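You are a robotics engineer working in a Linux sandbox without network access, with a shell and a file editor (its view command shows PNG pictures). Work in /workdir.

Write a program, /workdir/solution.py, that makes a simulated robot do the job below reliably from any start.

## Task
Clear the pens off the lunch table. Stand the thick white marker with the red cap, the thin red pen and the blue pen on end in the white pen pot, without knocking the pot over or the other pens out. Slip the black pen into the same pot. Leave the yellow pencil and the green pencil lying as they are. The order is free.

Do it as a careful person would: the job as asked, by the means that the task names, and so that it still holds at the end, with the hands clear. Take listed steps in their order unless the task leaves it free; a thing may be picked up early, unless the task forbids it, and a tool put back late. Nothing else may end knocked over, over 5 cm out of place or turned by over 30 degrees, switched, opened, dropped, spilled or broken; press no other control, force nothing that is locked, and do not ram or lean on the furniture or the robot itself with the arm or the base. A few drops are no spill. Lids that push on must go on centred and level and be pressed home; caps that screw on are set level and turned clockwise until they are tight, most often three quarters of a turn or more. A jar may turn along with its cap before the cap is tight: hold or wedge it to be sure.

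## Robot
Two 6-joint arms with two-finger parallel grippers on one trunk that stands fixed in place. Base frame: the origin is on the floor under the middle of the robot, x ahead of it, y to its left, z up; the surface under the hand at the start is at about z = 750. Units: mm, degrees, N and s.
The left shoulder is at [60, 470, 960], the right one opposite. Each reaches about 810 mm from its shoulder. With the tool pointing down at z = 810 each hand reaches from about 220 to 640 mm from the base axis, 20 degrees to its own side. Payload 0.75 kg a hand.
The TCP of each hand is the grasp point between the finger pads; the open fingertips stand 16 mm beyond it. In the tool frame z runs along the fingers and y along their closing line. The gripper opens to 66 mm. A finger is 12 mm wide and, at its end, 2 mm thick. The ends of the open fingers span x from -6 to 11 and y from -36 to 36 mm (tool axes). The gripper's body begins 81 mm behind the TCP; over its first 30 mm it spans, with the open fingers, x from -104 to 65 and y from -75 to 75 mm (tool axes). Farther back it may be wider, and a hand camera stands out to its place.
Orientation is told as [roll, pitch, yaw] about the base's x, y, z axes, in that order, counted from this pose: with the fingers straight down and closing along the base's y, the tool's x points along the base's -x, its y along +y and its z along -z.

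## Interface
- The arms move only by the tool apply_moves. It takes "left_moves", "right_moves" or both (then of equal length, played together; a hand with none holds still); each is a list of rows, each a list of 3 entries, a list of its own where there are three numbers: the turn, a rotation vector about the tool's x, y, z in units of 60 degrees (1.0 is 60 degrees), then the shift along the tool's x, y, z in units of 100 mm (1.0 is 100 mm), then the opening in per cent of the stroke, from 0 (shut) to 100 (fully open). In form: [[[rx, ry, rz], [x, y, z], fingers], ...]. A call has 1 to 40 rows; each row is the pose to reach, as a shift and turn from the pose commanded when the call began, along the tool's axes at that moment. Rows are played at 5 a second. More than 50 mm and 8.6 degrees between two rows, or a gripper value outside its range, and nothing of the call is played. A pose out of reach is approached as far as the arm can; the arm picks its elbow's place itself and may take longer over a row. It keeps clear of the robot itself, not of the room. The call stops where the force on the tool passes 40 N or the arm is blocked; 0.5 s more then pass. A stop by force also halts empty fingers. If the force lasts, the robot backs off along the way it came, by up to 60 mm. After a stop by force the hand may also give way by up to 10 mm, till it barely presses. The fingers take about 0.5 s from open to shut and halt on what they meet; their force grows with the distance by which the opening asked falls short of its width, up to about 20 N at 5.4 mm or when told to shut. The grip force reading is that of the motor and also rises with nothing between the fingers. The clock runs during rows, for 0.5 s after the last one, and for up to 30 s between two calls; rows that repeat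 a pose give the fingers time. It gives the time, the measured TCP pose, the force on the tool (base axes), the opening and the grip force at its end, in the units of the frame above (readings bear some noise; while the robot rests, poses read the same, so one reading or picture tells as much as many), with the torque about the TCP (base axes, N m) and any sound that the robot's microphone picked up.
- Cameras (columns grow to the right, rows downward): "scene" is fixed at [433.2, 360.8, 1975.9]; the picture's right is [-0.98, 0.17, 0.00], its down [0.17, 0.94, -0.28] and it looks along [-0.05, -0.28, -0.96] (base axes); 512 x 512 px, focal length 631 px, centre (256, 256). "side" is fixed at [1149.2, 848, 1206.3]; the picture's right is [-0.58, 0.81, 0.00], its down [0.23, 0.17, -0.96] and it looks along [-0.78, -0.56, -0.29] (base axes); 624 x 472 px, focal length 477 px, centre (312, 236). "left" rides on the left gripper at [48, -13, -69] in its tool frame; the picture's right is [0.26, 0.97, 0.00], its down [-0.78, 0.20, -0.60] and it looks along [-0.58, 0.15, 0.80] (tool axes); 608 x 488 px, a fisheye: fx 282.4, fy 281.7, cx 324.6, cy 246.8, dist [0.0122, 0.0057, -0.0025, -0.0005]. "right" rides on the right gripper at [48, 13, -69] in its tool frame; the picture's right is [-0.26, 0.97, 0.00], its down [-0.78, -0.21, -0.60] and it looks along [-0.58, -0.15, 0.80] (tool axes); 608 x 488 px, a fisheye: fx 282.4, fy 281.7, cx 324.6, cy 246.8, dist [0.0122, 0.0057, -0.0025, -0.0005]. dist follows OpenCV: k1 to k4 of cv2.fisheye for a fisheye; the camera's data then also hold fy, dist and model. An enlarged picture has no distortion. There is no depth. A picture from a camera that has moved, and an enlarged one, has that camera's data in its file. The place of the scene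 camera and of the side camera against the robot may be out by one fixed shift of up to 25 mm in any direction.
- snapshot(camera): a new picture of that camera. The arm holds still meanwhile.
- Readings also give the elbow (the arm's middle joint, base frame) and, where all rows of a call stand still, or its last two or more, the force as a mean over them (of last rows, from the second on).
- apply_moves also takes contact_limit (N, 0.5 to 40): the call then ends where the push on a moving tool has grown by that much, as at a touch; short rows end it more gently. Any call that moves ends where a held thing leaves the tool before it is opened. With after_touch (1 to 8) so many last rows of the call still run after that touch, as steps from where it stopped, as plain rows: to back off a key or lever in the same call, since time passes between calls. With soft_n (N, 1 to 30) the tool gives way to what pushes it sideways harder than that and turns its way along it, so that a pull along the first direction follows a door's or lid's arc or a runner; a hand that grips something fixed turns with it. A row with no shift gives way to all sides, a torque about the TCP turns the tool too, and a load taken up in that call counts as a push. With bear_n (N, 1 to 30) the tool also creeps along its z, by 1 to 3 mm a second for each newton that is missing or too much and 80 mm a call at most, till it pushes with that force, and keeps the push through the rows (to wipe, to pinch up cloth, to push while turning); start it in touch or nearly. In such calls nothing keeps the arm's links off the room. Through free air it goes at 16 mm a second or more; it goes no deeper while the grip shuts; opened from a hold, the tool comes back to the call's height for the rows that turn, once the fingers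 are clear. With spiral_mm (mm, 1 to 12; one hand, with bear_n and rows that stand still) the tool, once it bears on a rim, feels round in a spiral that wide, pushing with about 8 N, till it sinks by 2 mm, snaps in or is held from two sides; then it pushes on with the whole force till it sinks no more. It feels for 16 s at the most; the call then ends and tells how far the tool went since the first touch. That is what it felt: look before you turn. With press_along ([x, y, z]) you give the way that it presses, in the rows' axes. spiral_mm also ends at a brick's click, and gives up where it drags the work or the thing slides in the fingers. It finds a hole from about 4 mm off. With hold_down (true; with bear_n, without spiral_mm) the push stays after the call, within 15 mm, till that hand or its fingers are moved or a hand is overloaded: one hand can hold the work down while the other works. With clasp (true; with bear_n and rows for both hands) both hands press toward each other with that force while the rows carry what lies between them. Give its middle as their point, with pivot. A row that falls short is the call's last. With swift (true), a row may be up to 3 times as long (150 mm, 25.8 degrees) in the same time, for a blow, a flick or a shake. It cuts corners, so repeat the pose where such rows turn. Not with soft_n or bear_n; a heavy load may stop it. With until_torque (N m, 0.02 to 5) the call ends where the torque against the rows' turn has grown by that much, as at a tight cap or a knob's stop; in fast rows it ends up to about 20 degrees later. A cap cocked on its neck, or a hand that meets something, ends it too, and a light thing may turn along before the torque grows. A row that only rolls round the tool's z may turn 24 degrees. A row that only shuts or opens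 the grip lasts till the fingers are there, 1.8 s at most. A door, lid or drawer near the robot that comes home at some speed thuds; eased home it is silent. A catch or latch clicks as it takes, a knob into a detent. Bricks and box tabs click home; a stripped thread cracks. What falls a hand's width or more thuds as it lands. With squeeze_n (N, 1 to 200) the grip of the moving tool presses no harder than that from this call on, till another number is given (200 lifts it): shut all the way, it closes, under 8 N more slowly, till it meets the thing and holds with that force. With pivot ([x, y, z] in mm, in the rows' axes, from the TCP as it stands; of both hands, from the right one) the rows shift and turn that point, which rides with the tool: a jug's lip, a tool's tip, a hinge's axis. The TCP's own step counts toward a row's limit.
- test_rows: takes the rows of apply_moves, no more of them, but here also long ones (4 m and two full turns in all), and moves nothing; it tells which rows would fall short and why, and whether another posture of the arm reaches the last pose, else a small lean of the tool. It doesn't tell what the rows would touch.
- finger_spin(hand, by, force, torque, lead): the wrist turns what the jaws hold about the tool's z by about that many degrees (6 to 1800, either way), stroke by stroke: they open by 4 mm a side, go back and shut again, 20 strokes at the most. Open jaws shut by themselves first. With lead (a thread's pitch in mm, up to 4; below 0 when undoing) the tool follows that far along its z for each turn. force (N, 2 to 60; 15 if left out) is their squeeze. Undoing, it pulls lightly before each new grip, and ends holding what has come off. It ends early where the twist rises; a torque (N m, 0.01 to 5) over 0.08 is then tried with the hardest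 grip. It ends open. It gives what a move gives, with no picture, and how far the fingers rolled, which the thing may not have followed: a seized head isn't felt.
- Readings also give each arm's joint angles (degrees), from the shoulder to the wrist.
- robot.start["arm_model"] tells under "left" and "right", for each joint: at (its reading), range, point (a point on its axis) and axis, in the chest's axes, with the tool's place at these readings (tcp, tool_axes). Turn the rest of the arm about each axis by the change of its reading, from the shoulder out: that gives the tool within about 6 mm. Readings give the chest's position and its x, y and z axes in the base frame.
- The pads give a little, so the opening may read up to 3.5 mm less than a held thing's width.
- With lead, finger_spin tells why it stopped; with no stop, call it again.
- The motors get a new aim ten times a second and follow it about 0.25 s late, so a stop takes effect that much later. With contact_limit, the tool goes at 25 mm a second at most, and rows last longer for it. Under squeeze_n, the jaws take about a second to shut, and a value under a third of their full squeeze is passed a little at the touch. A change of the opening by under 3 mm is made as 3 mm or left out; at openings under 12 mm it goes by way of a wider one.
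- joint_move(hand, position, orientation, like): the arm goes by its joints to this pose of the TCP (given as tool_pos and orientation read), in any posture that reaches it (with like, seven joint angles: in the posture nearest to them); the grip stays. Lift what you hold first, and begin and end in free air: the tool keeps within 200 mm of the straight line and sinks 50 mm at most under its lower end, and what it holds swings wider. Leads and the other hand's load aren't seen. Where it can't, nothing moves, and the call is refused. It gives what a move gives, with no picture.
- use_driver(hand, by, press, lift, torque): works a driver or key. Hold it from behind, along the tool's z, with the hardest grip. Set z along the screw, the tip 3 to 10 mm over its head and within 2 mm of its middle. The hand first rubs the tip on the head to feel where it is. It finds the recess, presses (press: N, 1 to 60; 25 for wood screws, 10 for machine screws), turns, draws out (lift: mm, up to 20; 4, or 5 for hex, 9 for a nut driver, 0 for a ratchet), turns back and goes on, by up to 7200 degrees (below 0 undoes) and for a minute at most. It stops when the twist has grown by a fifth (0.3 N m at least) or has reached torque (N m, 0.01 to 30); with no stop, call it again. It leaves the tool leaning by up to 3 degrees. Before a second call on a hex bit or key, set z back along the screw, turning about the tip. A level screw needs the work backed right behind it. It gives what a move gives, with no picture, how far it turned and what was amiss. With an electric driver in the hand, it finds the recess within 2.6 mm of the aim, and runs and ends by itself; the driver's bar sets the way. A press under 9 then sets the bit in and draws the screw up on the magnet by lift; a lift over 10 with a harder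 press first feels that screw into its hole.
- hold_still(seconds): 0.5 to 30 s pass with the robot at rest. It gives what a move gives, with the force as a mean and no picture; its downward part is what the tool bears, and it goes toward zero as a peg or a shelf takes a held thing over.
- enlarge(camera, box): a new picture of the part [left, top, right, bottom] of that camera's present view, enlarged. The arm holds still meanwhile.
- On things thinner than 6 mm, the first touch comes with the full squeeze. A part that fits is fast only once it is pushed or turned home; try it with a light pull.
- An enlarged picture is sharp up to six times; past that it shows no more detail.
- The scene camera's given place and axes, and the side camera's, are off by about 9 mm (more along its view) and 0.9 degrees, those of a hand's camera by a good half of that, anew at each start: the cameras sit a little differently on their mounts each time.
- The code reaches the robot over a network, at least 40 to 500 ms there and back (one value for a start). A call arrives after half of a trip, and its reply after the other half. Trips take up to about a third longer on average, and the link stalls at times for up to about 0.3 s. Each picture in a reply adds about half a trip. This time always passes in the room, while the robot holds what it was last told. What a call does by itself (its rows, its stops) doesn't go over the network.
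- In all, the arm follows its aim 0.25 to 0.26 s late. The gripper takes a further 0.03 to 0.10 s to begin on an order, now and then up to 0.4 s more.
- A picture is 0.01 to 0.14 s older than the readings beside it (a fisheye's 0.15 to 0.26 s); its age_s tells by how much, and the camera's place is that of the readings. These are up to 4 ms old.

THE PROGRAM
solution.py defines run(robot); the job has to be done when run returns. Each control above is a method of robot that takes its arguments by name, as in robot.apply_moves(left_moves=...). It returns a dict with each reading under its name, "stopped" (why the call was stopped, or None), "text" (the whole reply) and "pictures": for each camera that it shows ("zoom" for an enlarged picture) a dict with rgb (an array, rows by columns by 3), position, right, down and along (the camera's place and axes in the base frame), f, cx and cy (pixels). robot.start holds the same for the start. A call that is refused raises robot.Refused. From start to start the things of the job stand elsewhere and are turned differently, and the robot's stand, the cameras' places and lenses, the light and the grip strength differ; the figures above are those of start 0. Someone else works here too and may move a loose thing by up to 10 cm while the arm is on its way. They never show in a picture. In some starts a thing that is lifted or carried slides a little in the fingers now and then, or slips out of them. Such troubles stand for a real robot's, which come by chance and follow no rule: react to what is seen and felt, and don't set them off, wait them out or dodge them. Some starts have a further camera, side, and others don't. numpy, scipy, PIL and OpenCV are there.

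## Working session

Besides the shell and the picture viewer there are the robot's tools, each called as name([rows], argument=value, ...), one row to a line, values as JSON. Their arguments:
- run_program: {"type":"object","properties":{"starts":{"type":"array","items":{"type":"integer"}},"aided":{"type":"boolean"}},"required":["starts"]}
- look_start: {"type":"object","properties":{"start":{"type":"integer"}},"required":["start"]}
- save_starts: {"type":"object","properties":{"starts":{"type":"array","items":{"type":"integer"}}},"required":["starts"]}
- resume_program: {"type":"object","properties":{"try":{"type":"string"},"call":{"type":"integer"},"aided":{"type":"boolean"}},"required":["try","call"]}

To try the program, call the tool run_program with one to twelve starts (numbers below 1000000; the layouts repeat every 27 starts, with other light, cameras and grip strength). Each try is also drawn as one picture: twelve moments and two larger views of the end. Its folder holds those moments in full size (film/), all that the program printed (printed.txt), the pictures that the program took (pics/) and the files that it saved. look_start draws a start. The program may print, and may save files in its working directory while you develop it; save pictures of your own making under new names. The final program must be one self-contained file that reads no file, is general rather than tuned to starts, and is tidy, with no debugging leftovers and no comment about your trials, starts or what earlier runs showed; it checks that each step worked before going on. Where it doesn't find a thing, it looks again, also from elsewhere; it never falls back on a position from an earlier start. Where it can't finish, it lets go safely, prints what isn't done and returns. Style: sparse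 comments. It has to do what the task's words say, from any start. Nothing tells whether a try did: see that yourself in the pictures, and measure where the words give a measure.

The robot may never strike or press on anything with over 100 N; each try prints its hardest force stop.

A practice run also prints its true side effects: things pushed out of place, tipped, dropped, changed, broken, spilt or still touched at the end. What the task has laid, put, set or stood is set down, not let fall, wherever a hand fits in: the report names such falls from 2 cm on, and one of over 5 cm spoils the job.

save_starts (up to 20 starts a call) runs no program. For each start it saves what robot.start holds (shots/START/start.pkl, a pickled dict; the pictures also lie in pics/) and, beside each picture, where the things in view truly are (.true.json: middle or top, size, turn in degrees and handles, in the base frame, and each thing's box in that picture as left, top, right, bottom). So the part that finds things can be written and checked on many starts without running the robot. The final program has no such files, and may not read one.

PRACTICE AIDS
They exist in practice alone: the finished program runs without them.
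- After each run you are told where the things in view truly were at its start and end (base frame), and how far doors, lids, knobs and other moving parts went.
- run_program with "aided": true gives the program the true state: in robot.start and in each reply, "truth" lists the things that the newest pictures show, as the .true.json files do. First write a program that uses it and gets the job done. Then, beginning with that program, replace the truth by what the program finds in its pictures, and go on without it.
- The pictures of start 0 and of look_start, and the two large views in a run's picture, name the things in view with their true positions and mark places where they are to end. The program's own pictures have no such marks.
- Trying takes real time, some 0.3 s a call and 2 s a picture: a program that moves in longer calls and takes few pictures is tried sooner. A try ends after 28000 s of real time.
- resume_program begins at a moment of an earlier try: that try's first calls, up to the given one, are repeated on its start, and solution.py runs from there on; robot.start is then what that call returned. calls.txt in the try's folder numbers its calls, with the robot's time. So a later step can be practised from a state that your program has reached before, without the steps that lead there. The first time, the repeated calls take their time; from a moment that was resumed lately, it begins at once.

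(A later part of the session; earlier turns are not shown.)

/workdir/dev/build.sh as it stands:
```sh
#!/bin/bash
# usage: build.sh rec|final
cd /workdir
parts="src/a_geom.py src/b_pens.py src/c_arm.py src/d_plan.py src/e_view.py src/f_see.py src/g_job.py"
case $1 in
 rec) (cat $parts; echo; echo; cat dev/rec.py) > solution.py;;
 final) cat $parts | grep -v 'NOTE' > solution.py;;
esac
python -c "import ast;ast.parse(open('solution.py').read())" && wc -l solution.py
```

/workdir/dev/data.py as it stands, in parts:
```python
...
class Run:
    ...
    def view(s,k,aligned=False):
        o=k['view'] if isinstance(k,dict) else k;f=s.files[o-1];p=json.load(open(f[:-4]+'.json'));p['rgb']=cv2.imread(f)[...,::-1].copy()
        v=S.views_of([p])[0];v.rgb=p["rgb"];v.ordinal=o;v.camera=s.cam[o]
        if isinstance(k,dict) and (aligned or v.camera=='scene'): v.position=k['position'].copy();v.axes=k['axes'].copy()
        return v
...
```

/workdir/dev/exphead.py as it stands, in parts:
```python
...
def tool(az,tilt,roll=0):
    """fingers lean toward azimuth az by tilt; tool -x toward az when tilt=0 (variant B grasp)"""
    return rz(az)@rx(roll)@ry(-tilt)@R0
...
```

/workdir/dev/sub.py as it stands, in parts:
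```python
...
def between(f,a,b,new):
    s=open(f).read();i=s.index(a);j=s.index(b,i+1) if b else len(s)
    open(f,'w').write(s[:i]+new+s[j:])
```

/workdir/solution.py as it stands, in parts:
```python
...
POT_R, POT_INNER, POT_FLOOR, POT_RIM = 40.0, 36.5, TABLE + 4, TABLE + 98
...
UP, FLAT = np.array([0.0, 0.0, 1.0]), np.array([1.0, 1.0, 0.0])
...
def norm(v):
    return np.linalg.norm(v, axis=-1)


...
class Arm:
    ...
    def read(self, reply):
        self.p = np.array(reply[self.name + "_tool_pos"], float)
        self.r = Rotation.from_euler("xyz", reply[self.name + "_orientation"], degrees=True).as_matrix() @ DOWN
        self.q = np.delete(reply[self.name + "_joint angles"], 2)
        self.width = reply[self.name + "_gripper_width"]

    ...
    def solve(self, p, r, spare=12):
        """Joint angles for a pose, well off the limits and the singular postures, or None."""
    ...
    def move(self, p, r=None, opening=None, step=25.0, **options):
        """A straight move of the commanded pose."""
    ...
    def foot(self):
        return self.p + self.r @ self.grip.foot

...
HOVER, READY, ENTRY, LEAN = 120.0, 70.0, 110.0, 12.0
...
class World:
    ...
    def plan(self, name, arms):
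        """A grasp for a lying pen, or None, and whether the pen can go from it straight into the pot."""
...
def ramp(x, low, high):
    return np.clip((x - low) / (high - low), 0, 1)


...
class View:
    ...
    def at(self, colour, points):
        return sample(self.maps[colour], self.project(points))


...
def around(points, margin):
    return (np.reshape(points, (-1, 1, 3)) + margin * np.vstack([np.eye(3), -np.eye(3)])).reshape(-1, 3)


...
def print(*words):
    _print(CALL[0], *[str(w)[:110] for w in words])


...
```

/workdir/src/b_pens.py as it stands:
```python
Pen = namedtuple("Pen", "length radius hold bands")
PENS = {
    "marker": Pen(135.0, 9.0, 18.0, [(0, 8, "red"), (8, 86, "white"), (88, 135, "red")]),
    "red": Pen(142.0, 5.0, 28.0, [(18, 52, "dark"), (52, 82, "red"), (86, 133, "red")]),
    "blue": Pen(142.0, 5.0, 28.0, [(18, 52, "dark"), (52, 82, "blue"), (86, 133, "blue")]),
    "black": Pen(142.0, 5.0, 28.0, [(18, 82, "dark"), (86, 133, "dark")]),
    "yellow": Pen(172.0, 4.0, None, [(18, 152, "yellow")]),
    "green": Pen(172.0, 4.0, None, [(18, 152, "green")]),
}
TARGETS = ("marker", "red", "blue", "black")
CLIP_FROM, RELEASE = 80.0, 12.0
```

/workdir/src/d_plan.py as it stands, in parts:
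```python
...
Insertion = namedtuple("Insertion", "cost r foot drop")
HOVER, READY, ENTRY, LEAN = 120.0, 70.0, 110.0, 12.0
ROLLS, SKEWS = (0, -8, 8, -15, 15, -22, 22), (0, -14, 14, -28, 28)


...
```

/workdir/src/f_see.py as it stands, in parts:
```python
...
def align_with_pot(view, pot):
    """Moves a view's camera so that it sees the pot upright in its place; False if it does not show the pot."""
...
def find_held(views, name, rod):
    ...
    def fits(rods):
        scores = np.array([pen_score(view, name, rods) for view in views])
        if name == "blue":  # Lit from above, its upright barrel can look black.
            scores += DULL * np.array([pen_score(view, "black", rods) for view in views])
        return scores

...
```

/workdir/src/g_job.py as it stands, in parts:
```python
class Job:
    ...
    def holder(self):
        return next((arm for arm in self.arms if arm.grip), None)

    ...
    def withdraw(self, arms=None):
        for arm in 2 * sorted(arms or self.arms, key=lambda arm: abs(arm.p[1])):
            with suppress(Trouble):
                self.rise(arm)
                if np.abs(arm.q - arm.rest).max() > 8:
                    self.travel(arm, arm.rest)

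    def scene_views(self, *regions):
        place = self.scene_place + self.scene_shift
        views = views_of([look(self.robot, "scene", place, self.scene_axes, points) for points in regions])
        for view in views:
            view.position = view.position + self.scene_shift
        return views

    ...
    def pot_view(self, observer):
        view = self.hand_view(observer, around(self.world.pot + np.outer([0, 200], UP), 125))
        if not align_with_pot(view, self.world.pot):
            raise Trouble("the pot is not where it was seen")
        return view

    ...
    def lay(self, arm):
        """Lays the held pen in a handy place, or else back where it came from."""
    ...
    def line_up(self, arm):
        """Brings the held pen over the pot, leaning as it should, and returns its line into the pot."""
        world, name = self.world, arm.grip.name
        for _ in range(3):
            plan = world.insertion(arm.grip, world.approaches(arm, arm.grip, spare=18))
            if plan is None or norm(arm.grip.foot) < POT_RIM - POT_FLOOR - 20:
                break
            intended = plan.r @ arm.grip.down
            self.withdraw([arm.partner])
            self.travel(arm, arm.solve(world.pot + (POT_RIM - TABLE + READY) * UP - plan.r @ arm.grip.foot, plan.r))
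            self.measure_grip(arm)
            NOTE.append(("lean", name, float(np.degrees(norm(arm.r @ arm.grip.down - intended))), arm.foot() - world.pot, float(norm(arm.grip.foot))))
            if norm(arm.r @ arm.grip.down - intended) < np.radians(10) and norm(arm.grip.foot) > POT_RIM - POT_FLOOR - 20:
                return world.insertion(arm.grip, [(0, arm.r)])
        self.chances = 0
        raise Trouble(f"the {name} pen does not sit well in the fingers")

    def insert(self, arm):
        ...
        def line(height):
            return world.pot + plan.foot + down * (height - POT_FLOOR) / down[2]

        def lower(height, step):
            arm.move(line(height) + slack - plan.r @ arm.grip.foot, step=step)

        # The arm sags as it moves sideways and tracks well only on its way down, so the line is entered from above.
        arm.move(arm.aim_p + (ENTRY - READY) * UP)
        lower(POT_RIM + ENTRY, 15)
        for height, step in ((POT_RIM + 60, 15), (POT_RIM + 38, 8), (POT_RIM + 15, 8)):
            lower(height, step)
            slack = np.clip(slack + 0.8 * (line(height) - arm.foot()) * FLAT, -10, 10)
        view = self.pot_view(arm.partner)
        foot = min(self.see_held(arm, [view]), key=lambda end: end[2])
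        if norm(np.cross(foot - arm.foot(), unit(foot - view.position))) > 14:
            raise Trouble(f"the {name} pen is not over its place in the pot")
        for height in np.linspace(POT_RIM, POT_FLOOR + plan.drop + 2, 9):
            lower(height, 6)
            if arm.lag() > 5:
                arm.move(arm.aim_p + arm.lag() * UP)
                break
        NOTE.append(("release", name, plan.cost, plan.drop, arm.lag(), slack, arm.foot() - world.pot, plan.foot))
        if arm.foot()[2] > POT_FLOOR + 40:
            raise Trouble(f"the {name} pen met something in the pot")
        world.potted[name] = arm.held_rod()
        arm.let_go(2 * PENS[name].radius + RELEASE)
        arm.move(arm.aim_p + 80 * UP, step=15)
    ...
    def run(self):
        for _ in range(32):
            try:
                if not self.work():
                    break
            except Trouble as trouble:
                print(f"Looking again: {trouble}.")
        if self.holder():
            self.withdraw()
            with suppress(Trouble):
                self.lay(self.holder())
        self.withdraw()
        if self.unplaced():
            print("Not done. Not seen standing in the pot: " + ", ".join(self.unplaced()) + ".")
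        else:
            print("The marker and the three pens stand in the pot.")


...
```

```bash
cd /workdir; sed -i 's/DULL \* np.array/0.6 * np.array/' src/f_see.py; python - <<'E'
import sys;sys.path.insert(0,'dev');from sub import *
between('src/g_job.py','        def lower(height, step):','        view = self.pot_view(arm.partner)','''        def tool(height):
            return line(height) + slack - plan.r @ arm.grip.foot

        # The arm sags as it moves sideways and tracks well only on its way down, so the line is entered from above.
        entry = next((h for h in (ENTRY, ENTRY - 20) if arm.solve(tool(POT_RIM + h), plan.r, spare=2) is not None), READY)
        arm.move(arm.aim_p + (entry - READY) * UP)
        arm.move(tool(POT_RIM + entry), step=15)
        for height, step in ((POT_RIM + 60, 15), (POT_RIM + 38, 8), (POT_RIM + 15, 8)):
            arm.move(tool(height), step=step)
            slack = np.clip(slack + 0.8 * (line(height) - arm.foot()) * FLAT, -10, 10)
''')
sub('src/g_job.py',('            lower(height, 6)\n','            arm.move(tool(height), step=6)\n'),
('''        if self.holder():
            self.withdraw()
            with suppress(Trouble):
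                self.lay(self.holder())
        self.withdraw()
''','''        for _ in range(3):
            self.withdraw()
            if self.holder():
                with suppress(Trouble):
                    self.lay(self.holder())
        self.withdraw()
'''))
E
dev/build.sh final; python -m pyflakes solution.py 2>&1 | head; awk 'length>120{print FILENAME": "FNR": "length": "$0}' src/*.py | grep -v NOTE; grep -n '#' solution.py
```

```text
1135 solution.py
python3.13: No module named pyflakes
src/f_see.py: 2: 121:     """For each colour, rows of (place along the pen, offset across it, weight): for it on the pen, against it around."""
src/f_see.py: 36: 125:     """How well each rod, from the middle of the base to that of the rim, fits the pot's white floor and two bright rings."""
src/f_see.py: 196: 125:         steps = [ramp(view.at("shine", seen + k * outward) - view.at("shine", seen - k * outward), 0, 2) for k in (0.4, 1.5)]
src/g_job.py: 127: 124:             views = [view for view in self.scene_views(around(world.pot + 80 * UP, 110)) if align_with_pot(view, world.pot)]
src/g_job.py: 216: 122:             if norm(arm.r @ arm.grip.down - intended) < np.radians(10) and norm(arm.grip.foot) > POT_RIM - POT_FLOOR - 20:
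src/g_job.py: 234: 122:         entry = next((h for h in (ENTRY, ENTRY - 20) if arm.solve(tool(POT_RIM + h), plan.r, spare=2) is not None), READY)
761:        if name == "blue":  # Lit from above, its upright barrel can look black.
938:        # A pen that has not moved in this view, though the hand found it elsewhere, shows the scene camera's error.
1052:        # The arm sags as it moves sideways and tracks well only on its way down, so the line is entered from above.
```

```bash
cd /workdir; python - <<'E'
import sys;sys.path.insert(0,'dev');from sub import *
sub('src/f_see.py',
('''"""For each colour, rows of (place along the pen, offset across it, weight): for it on the pen, against it around."""''','''"""For each colour, rows of place along the pen, offset across it and weight, which is negative off the pen."""'''),
('''"""How well each rod, from the middle of the base to that of the rim, fits the pot's white floor and two bright rings."""''','''"""How well each rod, as the pot's axis from base to rim, fits its white floor and its two bright rings."""'''),
('''        steps = [ramp(view.at("shine", seen + k * outward) - view.at("shine", seen - k * outward), 0, 2) for k in (0.4, 1.5)]
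        return np.mean(steps, axis=(0, 3, 4)).prod(axis=1) ** 0.5
''','''        steps = np.array([view.at("shine", seen + k * outward) - view.at("shine", seen - k * outward) for k in (0.4, 1.5)])
        return ramp(steps, 0, 2).mean(axis=(0, 3, 4)).prod(axis=1) ** 0.5
'''.replace('''        steps = np.array([view.at("shine", seen + k * outward) - view.at("shine", seen - k * outward) for k in (0.4, 1.5)])
''','''        steps = [view.at("shine", seen + k * outward) - view.at("shine", seen - k * outward) for k in (0.4, 1.5)]
''').replace('ramp(steps,','ramp(np.array(steps),')))
sub('src/g_job.py',
('''            views = [view for view in self.scene_views(around(world.pot + 80 * UP, 110)) if align_with_pot(view, world.pot)]
''','''            views = self.scene_views(around(world.pot + 80 * UP, 110))
            views = [view for view in views if align_with_pot(view, world.pot)]
'''),
('norm(arm.grip.foot) < POT_RIM - POT_FLOOR - 20:','norm(arm.grip.foot) < LEAST_FREE:'),
('norm(arm.grip.foot) > POT_RIM - POT_FLOOR - 20:','norm(arm.grip.foot) > LEAST_FREE:'),
('''        entry = next((h for h in (ENTRY, ENTRY - 20) if arm.solve(tool(POT_RIM + h), plan.r, spare=2) is not None), READY)
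''','''        entries = [h for h in (ENTRY, ENTRY - 20) if arm.solve(tool(POT_RIM + h), plan.r, spare=2) is not None]
        entry = max(entries, default=READY)
'''))
sub('src/d_plan.py',('HOVER, READY, ENTRY, LEAN = 120.0, 70.0, 110.0, 12.0\n','HOVER, READY, ENTRY, LEAN = 120.0, 70.0, 110.0, 12.0\nLEAST_FREE = POT_RIM - POT_FLOOR - 20\n'))
E
dev/build.sh final; awk 'length>120' solution.py; python - <<'E'
import ast,collections
src=open('/workdir/solution.py').read();t=ast.parse(src)
names=collections.Counter(n.id for n in ast.walk(t) if isinstance(n,ast.Name) and isinstance(n.ctx,ast.Load))
attrs=collections.Counter(n.attr for n in ast.walk(t) if isinstance(n,ast.Attribute) and isinstance(n.ctx,ast.Load))
for n in ast.walk(t):
    if isinstance(n,(ast.FunctionDef,ast.ClassDef)) and not names[n.name] and not attrs[n.name]: print('unused def',n.name)
    if isinstance(n,ast.Name) and isinstance(n.ctx,ast.Store) and not names[n.id]: print('unused',n.id)
    if isinstance(n,ast.Attribute) and isinstance(n.ctx,ast.Store) and not attrs[n.attr]: print('unused attr',n.attr)
    if isinstance(n,ast.alias) and not names[(n.asname or n.name)]: print('import',n.name)
import builtins
defined={n.id for n in ast.walk(t) if isinstance(n,ast.Name) and isinstance(n.ctx,ast.Store)}|{n.name for n in ast.walk(t) if isinstance(n,(ast.FunctionDef,ast.ClassDef))}|{a.arg for a in ast.walk(t) if isinstance(a,ast.arg)}|{(n.asname or n.name) for n in ast.walk(t) if isinstance(n,ast.alias)}|set(dir(builtins))
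print('undefined',set(names)-defined)
E
```

```text
1138 solution.py
unused def __init__
unused def __init__
unused def __init__
unused def __init__
unused _
unused _
unused _
unused _
unused _
unused _
unused _
unused _
unused _
unused _
unused _
undefined {'refusal'}
```

run_program(starts=[1001,1005,1009,1013,1017,1021,1025,1002,1006,1010])

```text
start 1001: the program ran to its end; ended at 443 s after 376 calls; force stops 0; side effects: pot of pens was pushed out of place; picture: runs/017_start1001/film.png
truly, at the start (base frame, mm): marker pen middle [581.0, 393.0, 759.0], turned -36.0 degrees; pot of pens top [649.0, 145.0, 754.0], turned -177.0 degrees; pen middle [523.0, 251.0, 755.0], turned -13.0 degrees; pen middle [453.0, -210.0, 755.0], turned 149.0 degrees; pen middle [630.0, -64.0, 755.0], turned -20.0 degrees; pen pot middle [649.0, 145.0, 799.0], turned -177.0 degrees
truly, at the end (base frame, mm): marker pen middle [575.0, 443.0, 758.0], turned -100.0 degrees; pot of pens top [670.0, 80.0, 754.0], turned 175.0 degrees; pen middle [420.0, 246.0, 755.0], turned 107.0 degrees; pen middle [453.0, -210.0, 755.0], turned 149.0 degrees; pen middle [630.0, -64.0, 755.0], turned -20.0 degrees; pen pot middle [670.0, 80.0, 799.0], turned 175.0 degrees; paper cup middle [500.0, -750.0, 806.0], turned 90.0 degrees
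Looking again: the red pen was not seen in the hand.
Looking again: the red pen was not seen in the hand.
Looking again: the red pen was not seen in the hand.
Looking again: the marker pen is no longer in the hand.
Looking again: the marker pen lies too far from where it was expected.
Looking again: the marker pen does not sit well in the fingers.
Looking again: no pen can be reached.
Looking again: no pen can be reached.
Looking again: no pen can be reached.
Looking again: no pen can be reached.
Looking again: no pen can be reached.
Looking again: no pen can be reached.
Looking again: no pen can be reached.
Looking again: no pen can be reached.
Looking again: no pen can be reached.
Looking again: no pen can be reached.
Looking again: no pen can be reached.
Looking again: no pen can be reached.
Looking again: no pen can be reached.
Looking again: no pen can be reached.
Looking again: no pen can be reached.
Looking again: no pen can be reached.
Looking again: no pen can be reached.
Looking again: no pen can be reached.
Looking again: no pen can be reached.
Looking again: no pen can be reached.
Looking again: no pen can be reached.
Looking again: no pen can be reached.
Looking again: no pen can be reached.
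Looking again: no pen can be reached.
Not done. Not seen standing in the pot: marker, red, blue, black.

start 1005: the program ran to its end; ended at 406 s after 331 calls; force stops 0; side effects: none; picture: runs/017_start1005/film.png
truly, at the start (base frame, mm): marker pen middle [638.0, 299.0, 759.0], turned -18.0 degrees; pot of pens top [507.0, 61.0, 754.0], turned 28.0 degrees; pen middle [609.0, 39.0, 755.0], turned 100.0 degrees; pen middle [636.0, -188.0, 755.0], turned -97.0 degrees; pen middle [447.0, -117.0, 755.0], turned -95.0 degrees; pen pot middle [507.0, 61.0, 799.0], turned 28.0 degrees
truly, at the end (base frame, mm): marker pen middle [527.0, 68.0, 820.0], turned 143.0 degrees; pot of pens top [507.0, 61.0, 754.0], turned 29.0 degrees; pen middle [514.0, 58.0, 813.0], turned -36.0 degrees; pen middle [486.0, 65.0, 819.0], turned 108.0 degrees; pen middle [499.0, 63.0, 814.0], turned 114.0 degrees; pen pot middle [507.0, 61.0, 799.0], turned 29.0 degrees; paper cup middle [450.0, -800.0, 806.0], turned 90.0 degrees
Looking again: it found no way there; nothing moved.
The marker and the three pens stand in the pot.

start 1009: the program ran to its end; ended at 788 s after 735 calls; force stops 0; side effects: none; picture: runs/017_start1009/film.png
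truly, at the start (base frame, mm): marker pen middle [470.0, 246.0, 759.0], turned 49.0 degrees; pot of pens top [603.0, 101.0, 754.0], turned -156.0 degrees; pen middle [439.0, 93.0, 755.0], turned -62.0 degrees; pen middle [522.0, -213.0, 755.0], turned 50.0 degrees; pen middle [676.0, -151.0, 755.0], turned 49.0 degrees; pen pot middle [603.0, 101.0, 799.0], turned -156.0 degrees
truly, at the end (base frame, mm): marker pen middle [617.0, 91.0, 820.0], turned -178.0 degrees; pot of pens top [603.0, 101.0, 754.0], turned -156.0 degrees; pen middle [611.0, 105.0, 813.0], turned -7.0 degrees; pen middle [623.0, 115.0, 822.0], turned -20.0 degrees; pen middle [604.0, 97.0, 816.0], turned 16.0 degrees; pen pot middle [603.0, 101.0, 799.0], turned -156.0 degrees
Looking again: the marker pen lies too far from where it was expected.
Looking again: the marker pen is not where it was seen.
Looking again: the black pen lies too far from where it was expected.
Looking again: the black pen lies too far from where it was expected.
Looking again: the black pen lies too far from where it was expected.
Looking again: the marker pen lies too far from where it was expected.
Looking again: the black pen lies too far from where it was expected.
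Looking again: the black pen lies too far from where it was expected.
Looking again: the black pen lies too far from where it was expected.
The marker and the three pens stand in the pot.

start 1013: the program ran to its end; ended at 408 s after 331 calls; force stops 0; side effects: none; picture: runs/017_start1013/film.png
truly, at the start (base frame, mm): marker pen middle [384.0, 239.0, 759.0], turned 147.0 degrees; pot of pens top [513.0, 23.0, 754.0], turned -104.0 degrees; pen middle [517.0, 142.0, 755.0], turned -176.0 degrees; pen middle [492.0, -265.0, 755.0], turned 139.0 degrees; pen middle [607.0, -104.0, 755.0], turned -129.0 degrees; pen pot middle [513.0, 23.0, 799.0], turned -104.0 degrees
truly, at the end (base frame, mm): marker pen middle [525.0, 36.0, 822.0], turned -127.0 degrees; pot of pens top [513.0, 23.0, 754.0], turned -104.0 degrees; pen middle [517.0, 20.0, 813.0], turned -41.0 degrees; pen middle [502.0, 32.0, 815.0], turned 70.0 degrees; pen middle [508.0, 23.0, 817.0], turned 89.0 degrees; pen pot middle [513.0, 23.0, 799.0], turned -104.0 degrees
The marker and the three pens stand in the pot.

start 1017: the program ran to its end; ended at 645 s after 526 calls; force stops 0; side effects: none; picture: runs/017_start1017/film.png
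truly, at the start (base frame, mm): marker pen middle [573.0, 220.0, 759.0], turned -174.0 degrees; pot of pens top [366.0, 13.0, 754.0], turned -162.0 degrees; pen middle [478.0, 112.0, 755.0], turned -71.0 degrees; pen middle [318.0, -277.0, 755.0], turned 146.0 degrees; pen middle [367.0, -156.0, 755.0], turned 95.0 degrees; pen pot middle [366.0, 13.0, 799.0], turned -162.0 degrees; pencil middle [586.0, -190.0, 754.0], turned 45.0 degrees
truly, at the end (base frame, mm): marker pen middle [374.0, 16.0, 816.0], turned -91.0 degrees; pot of pens top [366.0, 12.0, 754.0], turned -162.0 degrees; pen middle [363.0, -9.0, 816.0], turned -26.0 degrees; pen middle [353.0, 32.0, 821.0], turned 81.0 degrees; pen middle [362.0, 18.0, 812.0], turned 87.0 degrees; pen pot middle [366.0, 12.0, 799.0], turned -162.0 degrees; shift list middle [353.0, -636.0, 750.0], its own corners [[429.0, -802.0, 750.0], [535.0, -620.0, 750.0], [277.0, -471.0, 751.0], [172.0, -653.0, 750.0]], 100% lying open; paper cup middle [-35.0, -672.0, 806.0], turned 45.0 degrees
Looking again: the black pen lies too far from where it was expected.
The marker and the three pens stand in the pot.

start 1021: the program ran to its end; ended at 745 s after 551 calls; force stops 0; side effects: none; picture: runs/017_start1021/film.png
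truly, at the start (base frame, mm): marker pen middle [494.0, 260.0, 759.0], turned 110.0 degrees; pot of pens top [498.0, 55.0, 754.0], turned -83.0 degrees; pen middle [606.0, 143.0, 755.0], turned 176.0 degrees; pen middle [598.0, -136.0, 755.0], turned -7.0 degrees; pen middle [473.0, -111.0, 755.0], turned 71.0 degrees; pen pot middle [498.0, 55.0, 799.0], turned -83.0 degrees
truly, at the end (base frame, mm): marker pen middle [514.0, 61.0, 819.0], turned 178.0 degrees; pot of pens top [498.0, 55.0, 754.0], turned -83.0 degrees; pen middle [485.0, 54.0, 824.0], turned 11.0 degrees; pen middle [493.0, 62.0, 813.0], turned 79.0 degrees; pen middle [500.0, 54.0, 817.0], turned 95.0 degrees; pen pot middle [498.0, 55.0, 799.0], turned -83.0 degrees
Looking again: the red pen is no longer in the hand.
Looking again: the red pen is no longer in the hand.
The marker and the three pens stand in the pot.

start 1025: the program ran to its end; ended at 542 s after 478 calls; force stops 2, the hardest at 40 N; side effects: none; picture: runs/017_start1025/film.png
truly, at the start (base frame, mm): marker pen middle [680.0, 267.0, 759.0], turned 60.0 degrees; pot of pens top [504.0, 47.0, 754.0], turned -132.0 degrees; pen middle [567.0, 166.0, 755.0], turned 167.0 degrees; pen middle [478.0, -228.0, 755.0], turned -81.0 degrees; pen middle [604.0, -87.0, 755.0], turned -27.0 degrees; pen pot middle [504.0, 47.0, 799.0], turned -132.0 degrees
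truly, at the end (base frame, mm): marker pen middle [522.0, 51.0, 815.0], turned 152.0 degrees; pot of pens top [512.0, 46.0, 754.0], turned -133.0 degrees; pen middle [515.0, 30.0, 814.0], turned -17.0 degrees; pen middle [512.0, 40.0, 816.0], turned -25.0 degrees; pen middle [537.0, 57.0, 822.0], turned -23.0 degrees; pen pot middle [512.0, 46.0, 799.0], turned -133.0 degrees; paper cup middle [550.0, -700.0, 806.0], turned 90.0 degrees
Looking again: the black pen lies too far from where it was expected.
Looking again: stopped in row 1 (right hand): the force on the tool passed its limit at 40 N (the readings are from after the stop); the commanded pose is now the measured one.
Looking again: stopped in row 1 (left hand): the force on the tool passed its limit at 40 N (the readings are from after the stop); the commanded pose is now the measured one.
Looking again: the black pen is not where it was seen.
The marker and the three pens stand in the pot.

start 1002: the program ran to its end; ended at 546 s after 390 calls; force stops 0; side effects: none; picture: runs/017_start1002/film.png
truly, at the start (base frame, mm): marker pen middle [398.0, 256.0, 759.0], turned 150.0 degrees; pot of pens top [574.0, 18.0, 754.0], turned -148.0 degrees; pen middle [397.0, 44.0, 755.0], turned 167.0 degrees; pen middle [546.0, -323.0, 755.0], turned -127.0 degrees; pen middle [418.0, -190.0, 755.0], turned 128.0 degrees; pen pot middle [574.0, 18.0, 799.0], turned -148.0 degrees
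truly, at the end (base frame, mm): marker pen middle [593.0, 25.0, 819.0], turned 152.0 degrees; pot of pens top [574.0, 18.0, 754.0], turned -148.0 degrees; pen middle [578.0, 15.0, 813.0], turned -28.0 degrees; pen middle [569.0, 17.0, 819.0], turned 34.0 degrees; pen middle [576.0, 7.0, 824.0], turned 36.0 degrees; pen pot middle [574.0, 18.0, 799.0], turned -148.0 degrees
Looking again: the red pen lies too far from where it was expected.
The marker and the three pens stand in the pot.

start 1006: the program ran to its end; ended at 545 s after 392 calls; force stops 0; side effects: none; picture: runs/017_start1006/film.png
truly, at the start (base frame, mm): marker pen middle [686.0, 238.0, 759.0], turned -66.0 degrees; pot of pens top [476.0, 18.0, 754.0], turned 137.0 degrees; pen middle [504.0, 135.0, 755.0], turned -10.0 degrees; pen middle [510.0, -265.0, 755.0], turned -7.0 degrees; pen middle [471.0, -123.0, 755.0], turned -149.0 degrees; pen pot middle [476.0, 18.0, 799.0], turned 137.0 degrees
truly, at the end (base frame, mm): marker pen middle [467.0, 38.0, 820.0], turned -116.0 degrees; pot of pens top [476.0, 18.0, 754.0], turned 137.0 degrees; pen middle [487.0, 10.0, 814.0], turned 26.0 degrees; pen middle [476.0, 26.0, 820.0], turned 64.0 degrees; pen middle [486.0, 25.0, 813.0], turned 92.0 degrees; pen pot middle [476.0, 18.0, 799.0], turned 137.0 degrees; paper cup middle [550.0, -700.0, 806.0], turned 90.0 degrees
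Looking again: the red pen lies too far from where it was expected.
The marker and the three pens stand in the pot.

start 1010: the program ran to its end; ended at 619 s after 516 calls; force stops 0; side effects: none; picture: runs/017_start1010/film.png
truly, at the start (base frame, mm): marker pen middle [514.0, 278.0, 759.0], turned -179.0 degrees; pot of pens top [569.0, 111.0, 754.0], turned 78.0 degrees; pen middle [492.0, 210.0, 755.0], turned 18.0 degrees; pen middle [545.0, -174.0, 755.0], turned -134.0 degrees; pen middle [492.0, -33.0, 755.0], turned 136.0 degrees; pen pot middle [569.0, 111.0, 799.0], turned 78.0 degrees
truly, at the end (base frame, mm): marker pen middle [562.0, 112.0, 821.0], turned 3.0 degrees; pot of pens top [569.0, 111.0, 754.0], turned 78.0 degrees; pen middle [575.0, 102.0, 814.0], turned -102.0 degrees; pen middle [584.0, 119.0, 815.0], turned -45.0 degrees; pen middle [585.0, 100.0, 815.0], turned -102.0 degrees; pen pot middle [569.0, 111.0, 799.0], turned 78.0 degrees
Looking again: the red pen lies too far from where it was expected.
Looking again: the blue pen is no longer in the hand.
Looking again: the blue pen lies too far from where it was expected.
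The marker and the three pens stand in the pot.
```

View /workdir/runs/017_start1001/film.png

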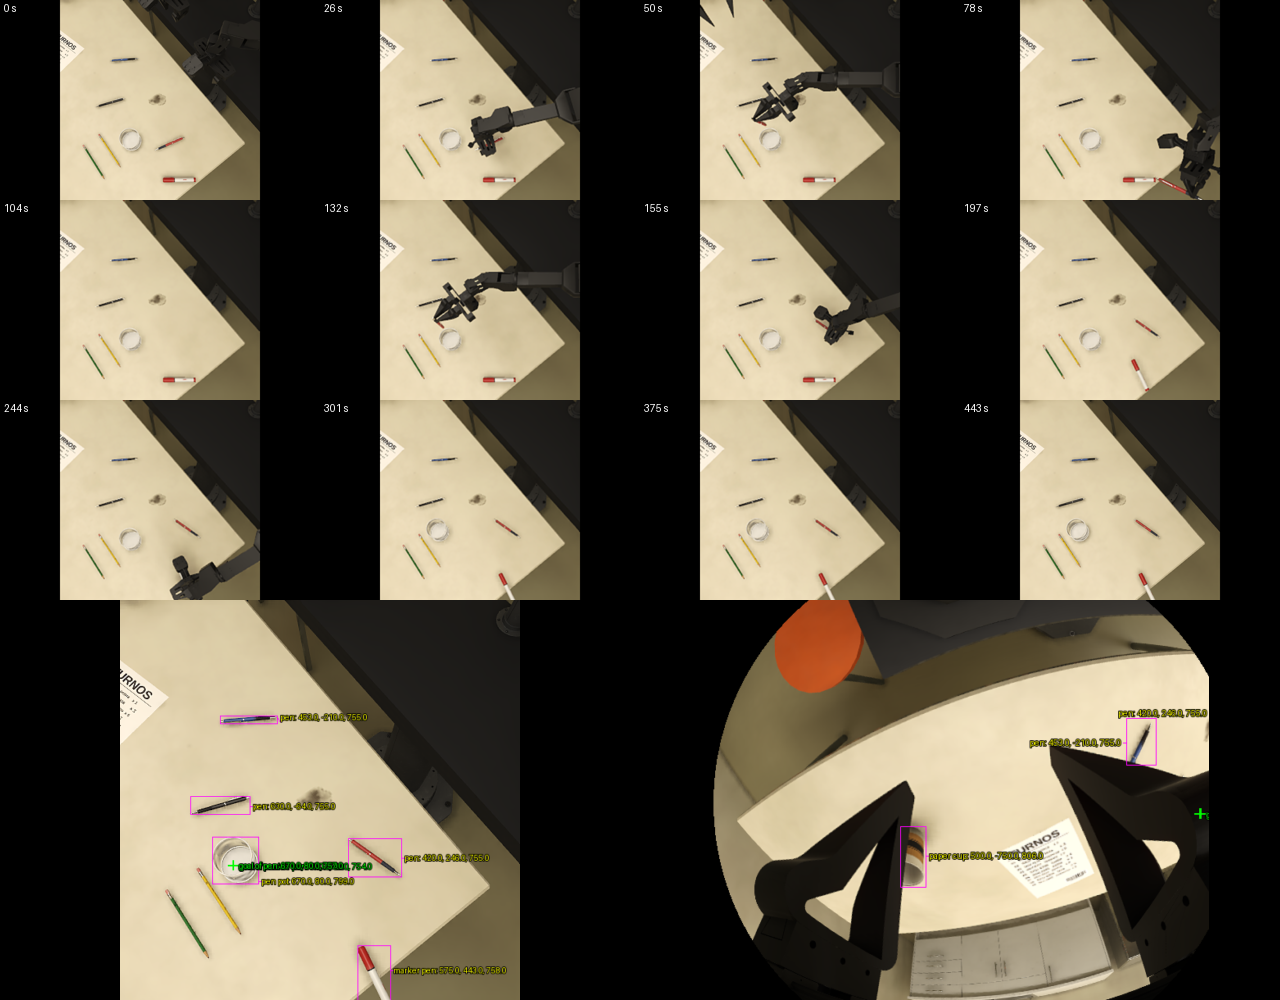

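```bash
cd /workdir; ls runs/017_start1001 runs/017_start1001/film; ls runs/017_start1001/pics | grep png | head -90 | tr '\n' ' '; head -c 1500 runs/017_start1001/calls.txt
```

```text
runs/017_start1001:
calls.txt
film
film.png
pics
printed.txt
solution.py

runs/017_start1001/film:
00_0s.png
01_26s.png
02_50s.png
03_78s.png
04_104s.png
05_132s.png
06_155s.png
07_197s.png
08_244s.png
09_301s.png
10_375s.png
11_443s.png
000_left.png 000_right.png 000_scene.png 000_side.png 007_zoom.png 008_zoom.png 009_zoom.png 010_zoom.png 011_zoom.png 012_zoom.png 020_zoom.png 021_zoom.png 023_zoom.png 025_zoom.png 028_zoom.png 031_zoom.png 050_zoom.png 056_zoom.png 065_zoom.png 066_zoom.png 067_zoom.png 068_zoom.png 069_zoom.png 070_zoom.png 080_zoom.png 086_zoom.png 095_zoom.png 096_zoom.png 097_zoom.png 098_zoom.png 099_zoom.png 100_zoom.png 110_zoom.png 116_zoom.png 124_zoom.png 125_zoom.png 127_zoom.png 128_zoom.png 129_zoom.png 130_zoom.png 145_zoom.png 146_zoom.png 147_zoom.png 148_zoom.png 149_zoom.png 150_zoom.png 156_zoom.png 158_zoom.png 162_zoom.png 165_zoom.png 179_zoom.png 180_zoom.png 181_zoom.png 182_zoom.png 183_zoom.png 184_zoom.png 191_zoom.png 193_zoom.png 197_zoom.png 198_zoom.png 199_zoom.png 200_zoom.png 201_zoom.png 202_zoom.png 208_zoom.png 210_zoom.png 214_zoom.png 217_zoom.png 235_zoom.png 240_zoom.png 248_zoom.png 249_zoom.png 250_zoom.png 251_zoom.png 252_zoom.png 253_zoom.png 267_zoom.png 268_zoom.png 269_zoom.png 270_zoom.png 272_zoom.png 273_zoom.png 274_zoom.png 275_zoom.png 276_zoom.png 277_zoom.png 278_zoom.png 279_zoom.png 280_zoom.png 281_zoom.png 1 1.6 s joint_move
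2 3.3 s joint_move
3 4.4 s joint_move
4 6.6 s joint_move
5 7.7 s joint_move
6 8.0 s enlarge
7 8.4 s enlarge
8 8.9 s enlarge
9 9.4 s enlarge
10 9.8 s enlarge
11 10.2 s enlarge
12 15.2 s joint_move
13 16.9 s joint_move
14 18.5 s joint_move
15 19.6 s joint_move
16 20.9 s hold_still
17 21.4 s enlarge
18 22.0 s enlarge
19 23.7 s hold_still
20 24.0 s enlarge
21 25.7 s apply_moves
22 26.0 s enlarge
23 27.7 s hold_still
24 28.0 s enlarge
25 29.5 s apply_moves
26 30.8 s hold_still
27 31.1 s enlarge
28 32.4 s apply_moves
29 33.4 s apply_moves
30 34.4 s apply_moves
31 35.4 s apply_moves
32 37.9 s apply_moves
33 39.3 s apply_moves
34 41.7 s apply_moves
35 43.7 s joint_move
36 45.5 s joint_move
37 46.6 s joint_move
38 48.4 s joint_move
39 50.2 s joint_move
40 51.3 s joint_move
41 52.6 s hold_still
42 52.9 s enlarge
43 55.3 s joint_move
44 56.9 s joint_move
45 58.0 s joint_move
46 59.2 s hold_still
47 59.5 s enlarge
48 63.2 s joint_move
49 64.3 s joint_move
50 65.7 s apply_moves
51 67.8 s joint_move
52 69.7 s joint_move
53 70.8 s joint_move
54 71.1 s enlarge
55 71.5 s enlarge
56 72.0 s enlarge
57 72.4 s enlarge
58 72.8 s enlarge
59 73.3 s enlarge
60 77.7 s joint_move
61 79.7 s joint_move
62 80.8 s joint_move
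63 82.6 s joint_move
64 84.4 s joint_move
65 85.5 s joint_move
66 86.8 s hold_still
67 87.1 s enlarge
68 89.4 s joint_move
69 91.0 s joint_move
70 92.0 s joint_move
71 93.3 s hold_still
72 93.6 s enlarge
73 97.4 s joint_move
74 98.5 s joint_move
75 99.9 s apply_moves
```

```bash
cd /workdir; ls; ls runs | tail -5; ls runs/017; ls runs/017/*1001* | head -30; wc -l src/*.py solution.py
```

```text
dev
pics
runs
shots
solution.py
src
start0
017_start1010
017_start1013
017_start1017
017_start1021
017_start1025
    74 src/a_geom.py
    13 src/b_pens.py
   143 src/c_arm.py
   242 src/d_plan.py
    74 src/e_view.py
   283 src/f_see.py
   320 src/g_job.py
  1138 solution.py
  2287 totalls: cannot access 'runs/017': No such file or directory
ls: cannot access 'runs/017/*1001*': No such file or directory
```

```bash
cd /workdir; cat src/a_geom.py src/c_arm.py
```

```text
"""Stands the marker and the three pens in the pen pot and leaves the pencils alone."""
from collections import Counter, defaultdict, namedtuple
from contextlib import suppress
from itertools import product, takewhile

import cv2
import numpy as np
from scipy.spatial.transform import Rotation

TABLE = 750.0
POT_R, POT_INNER, POT_FLOOR, POT_RIM = 40.0, 36.5, TABLE + 4, TABLE + 98
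SHELF = np.array([175.0, 615.0, 835.0])
AREA = (160, -520), (900, 600)
CREAM = (1.0, 0.95, 0.76)
UP, FLAT = np.array([0.0, 0.0, 1.0]), np.array([1.0, 1.0, 0.0])
DOWN = np.diag([-1.0, 1.0, -1.0])

UPPER_ARM, FOREARM, HAND = np.array([59.55, 0.0, 300.0]), 300.0, 199.7
Q_MIN = np.array([-175, -104, 2, -175, -105, -175])
Q_MAX = np.array([175, 70, 178, 175, 126, 175])
STROKE, FINGER_END, FINGER_HALF = 66.0, 16.0, 6.0
FINGER_OUTLINE = np.array([[-14, 37, 0], [-5, 33, 16], [6, 33, 16], [11.5, 34, 0]])


def rot(axis, degrees):
    c, s = np.cos(np.radians(degrees)), np.sin(np.radians(degrees))
    i, j = {"x": (1, 2), "y": (2, 0), "z": (0, 1)}[axis]
    m = np.eye(3)
    m[i, i], m[j, j], m[j, i], m[i, j] = c, c, s, -s
    return m


def norm(v):
    return np.linalg.norm(v, axis=-1)


def unit(v):
    return v / norm(v)[..., None]


def bearing(v):
    return np.degrees(np.arctan2(v[1], v[0]))


def heading(degrees):
    a = np.radians(degrees)
    return np.stack([np.cos(a), np.sin(a), 0 * a], axis=-1)


def along(rod, count):
    """Evenly spaced points of a rod, which is an array of its two ends."""
    t = np.linspace(0, 1, count)[:, None]
    return rod[..., :1, :] * (1 - t) + rod[..., 1:, :] * t


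def rod_distance(points, rod):
    d = rod[1] - rod[0]
    t = np.clip((points - rod[0]) @ d / (d @ d), 0, 1)
    return norm(points - rod[0] - t[..., None] * d)


def box_distance(*beyond):
    beyond = np.stack(beyond, axis=-1)
    return norm(np.maximum(beyond, 0)) + np.minimum(beyond.max(axis=-1), 0)


def distance_to_pot(points, pot):
    return box_distance(norm(points[..., :2] - pot[:2]) - POT_R, points[..., 2] - POT_RIM)


def camera_axes(picture):
    return np.array([picture["right"], picture["down"], picture["along"]], float)


class Trouble(Exception):
    """A step did not work out; the job looks again and plans anew."""


Grip = namedtuple("Grip", "name rod foot down")


def hand_spheres(opening):
    """The gripper as rows of x, y, z and radius in tool axes; the fingertips come first."""
    h = opening / 2
    fingers = [(0, h + 1, 10, 6), (0, h + 4, -5, 11), (-10, h + 11, -30, 12), (10, h + 11, -30, 12),
               (-16, h + 16, -54, 13), (16, h + 16, -54, 13)]
    rows = [(x, side * y, z, r) for x, y, z, r in fingers for side in (1, -1)]
    rows += [(x, y, -89, 17) for x in (-10, 10) for y in (-62, -32, 0, 32, 62)]
    rows += [(50, 0, -74, 20), (-88, 0, -120, 32), (-50, 0, -122, 22)]
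    rows += [(0, 0, z, 36) for z in (-130, -165, -200)]
    return np.array(rows, float)


class Arm:
    def __init__(self, robot, name):
        self.robot, self.name = robot, name
        self.sign = 1 if name == "right" else -1
        self.shoulder = np.array(robot.start["chest position"]) + robot.start["arm_model"][name]["point"][1]
        self.read(robot.start)
        self.aim_p, self.aim_r, self.opening = self.p, self.r, STROKE
        self.grip = self.partner = None
        camera = robot.start["pictures"][name]
        self.mount = self.r.T @ (camera["position"] - self.p), camera_axes(camera) @ self.r
        self.camera_error, self.camera_fit = np.zeros(3), 0.3
        self.rest = self.solve(self.shoulder + [180, -40 * self.sign, 100], DOWN)

    def read(self, reply):
        self.p = np.array(reply[self.name + "_tool_pos"], float)
        self.r = Rotation.from_euler("xyz", reply[self.name + "_orientation"], degrees=True).as_matrix() @ DOWN
        self.q = np.delete(reply[self.name + "_joint angles"], 2)
        self.width = reply[self.name + "_gripper_width"]

    def forward(self, q):
        r = rot("z", self.sign * q[0]) @ rot("y", q[1])
        elbow = self.shoulder + r @ UPPER_ARM
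        r = r @ rot("y", q[2])
        wrist = elbow + FOREARM * r[:, 2]
        r = r @ rot("z", self.sign * q[3]) @ rot("y", q[4]) @ rot("z", self.sign * q[5])
        return wrist + HAND * r[:, 2], r, elbow

    def solve(self, p, r, spare=12):
        """Joint angles for a pose, well off the limits and the singular postures, or None."""
        w = p - HAND * r[:, 2] - self.shoulder
        d, upper = norm(w), norm(UPPER_ARM)
        if not 150 < d < upper + FOREARM - spare:
            return None
        crook = np.degrees(np.arctan2(UPPER_ARM[0], UPPER_ARM[2]))
        bend = np.degrees(np.arccos((d * d - upper ** 2 - FOREARM ** 2) / (2 * upper * FOREARM)))
        rise = np.degrees(np.arccos((d * d + upper ** 2 - FOREARM ** 2) / (2 * upper * d)))
        waist, lift = bearing(w), np.degrees(np.arccos(w[2] / d)) - rise - crook
        m = (rot("z", waist) @ rot("y", lift + bend + crook)).T @ r
        q = np.array([self.sign * waist, lift, bend + crook, self.sign * bearing(m[:, 2]),
                      np.degrees(np.arccos(np.clip(m[2, 2], -1, 1))), self.sign * bearing([-m[2, 0], m[2, 1]])])
        return q if q[4] > 18 and np.all(q > Q_MIN + 4) and np.all(q < Q_MAX - 4) else None

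    def body(self, q, opening=None):
        """Spheres that cover the hand, the pen that it holds and the forearm."""
        p, r, elbow = self.forward(q)
        hand = hand_spheres(self.opening if opening is None else opening)
        if self.grip and opening is None:
            hand = np.vstack([hand, np.c_[along(self.grip.rod, 8), np.full(8, PENS[self.grip.name].radius)]])
        forearm = along(np.array([p - HAND * r[:, 2], elbow]), 6)[1:]
        return np.vstack([np.c_[p + hand[:, :3] @ r.T, hand[:, 3]], np.c_[forearm, np.full(5, 35)]])

    def finish(self, reply):
        """Takes in a reply, and makes sure that the move went through and that no pen was lost."""
        trouble = reply["stopped"] or ("out of reach" in reply["text"] and f"the {self.name} arm fell short")
        self.read(reply)
        self.partner.read(reply)
        if trouble:
            self.aim_p, self.aim_r = self.p, self.r
        for arm in (self, self.partner):
            if arm.grip and not arm.holds(arm.grip.name):
                trouble, arm.grip = f"the {arm.grip.name} pen is no longer in the hand", None
        if trouble:
            raise Trouble(trouble)

    def swing(self, q):
        p, r, _ = self.forward(q)
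        try:
            reply = self.robot.joint_move(
                hand=self.name, position=p.tolist(), like=np.insert(q, 2, 0).tolist(),
                orientation=Rotation.from_matrix(r @ DOWN).as_euler("xyz", degrees=True).tolist())
        except self.robot.Refused as refusal:
            raise Trouble(str(refusal))
        self.aim_p, self.aim_r = p, r
        self.finish(reply)

    def move(self, p, r=None, opening=None, step=25.0, **options):
        """A straight move of the commanded pose."""
        r = self.aim_r if r is None else r
        self.opening = self.opening if opening is None else opening
        turn = Rotation.from_matrix(self.aim_r.T @ r).as_rotvec(degrees=True)
        shift = self.aim_r.T @ (p - self.aim_p)
        count = int(np.clip(np.ceil(max(norm(shift) / step, norm(turn) / 6)), 1, 40))
        rows = [[(turn * k / 60).tolist(), (shift * k / 100).tolist(), 100 * self.opening / STROKE]
                for k in np.arange(1, count + 1) / count]
        try:
            reply = self.robot.apply_moves(**{self.name + "_moves": rows}, **options)
        except self.robot.Refused as refusal:
            raise Trouble(str(refusal))
        self.aim_p, self.aim_r = p, r
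        self.finish(reply)

    def set_fingers(self, opening, **options):
        self.move(self.aim_p, opening=opening, **options)

    def open_wide(self):
        if self.opening < STROKE:
            self.set_fingers(STROKE)

    def holds(self, name):
        return abs(self.width - 2 * PENS[name].radius) < 4

    def held_rod(self):
        return self.p + self.grip.rod @ self.r.T

    def foot(self):
        return self.p + self.r @ self.grip.foot

    def let_go(self, opening):
        self.grip = None
        self.set_fingers(opening)

    def lag(self):
        return self.p[2] - self.aim_p[2]

    def touch_down(self, most):
        """Sinks in short steps until the tool stays behind its command, then takes the push off the table."""
        for _ in range(int(most / 4)):
            before = self.p[2]
            self.move(self.aim_p - 4 * UP)
            if before - self.p[2] < 1.5 < self.lag():
                return self.move(self.aim_p + (self.lag() + 6) * UP)
        raise Trouble("the table was not felt where it was expected")
```

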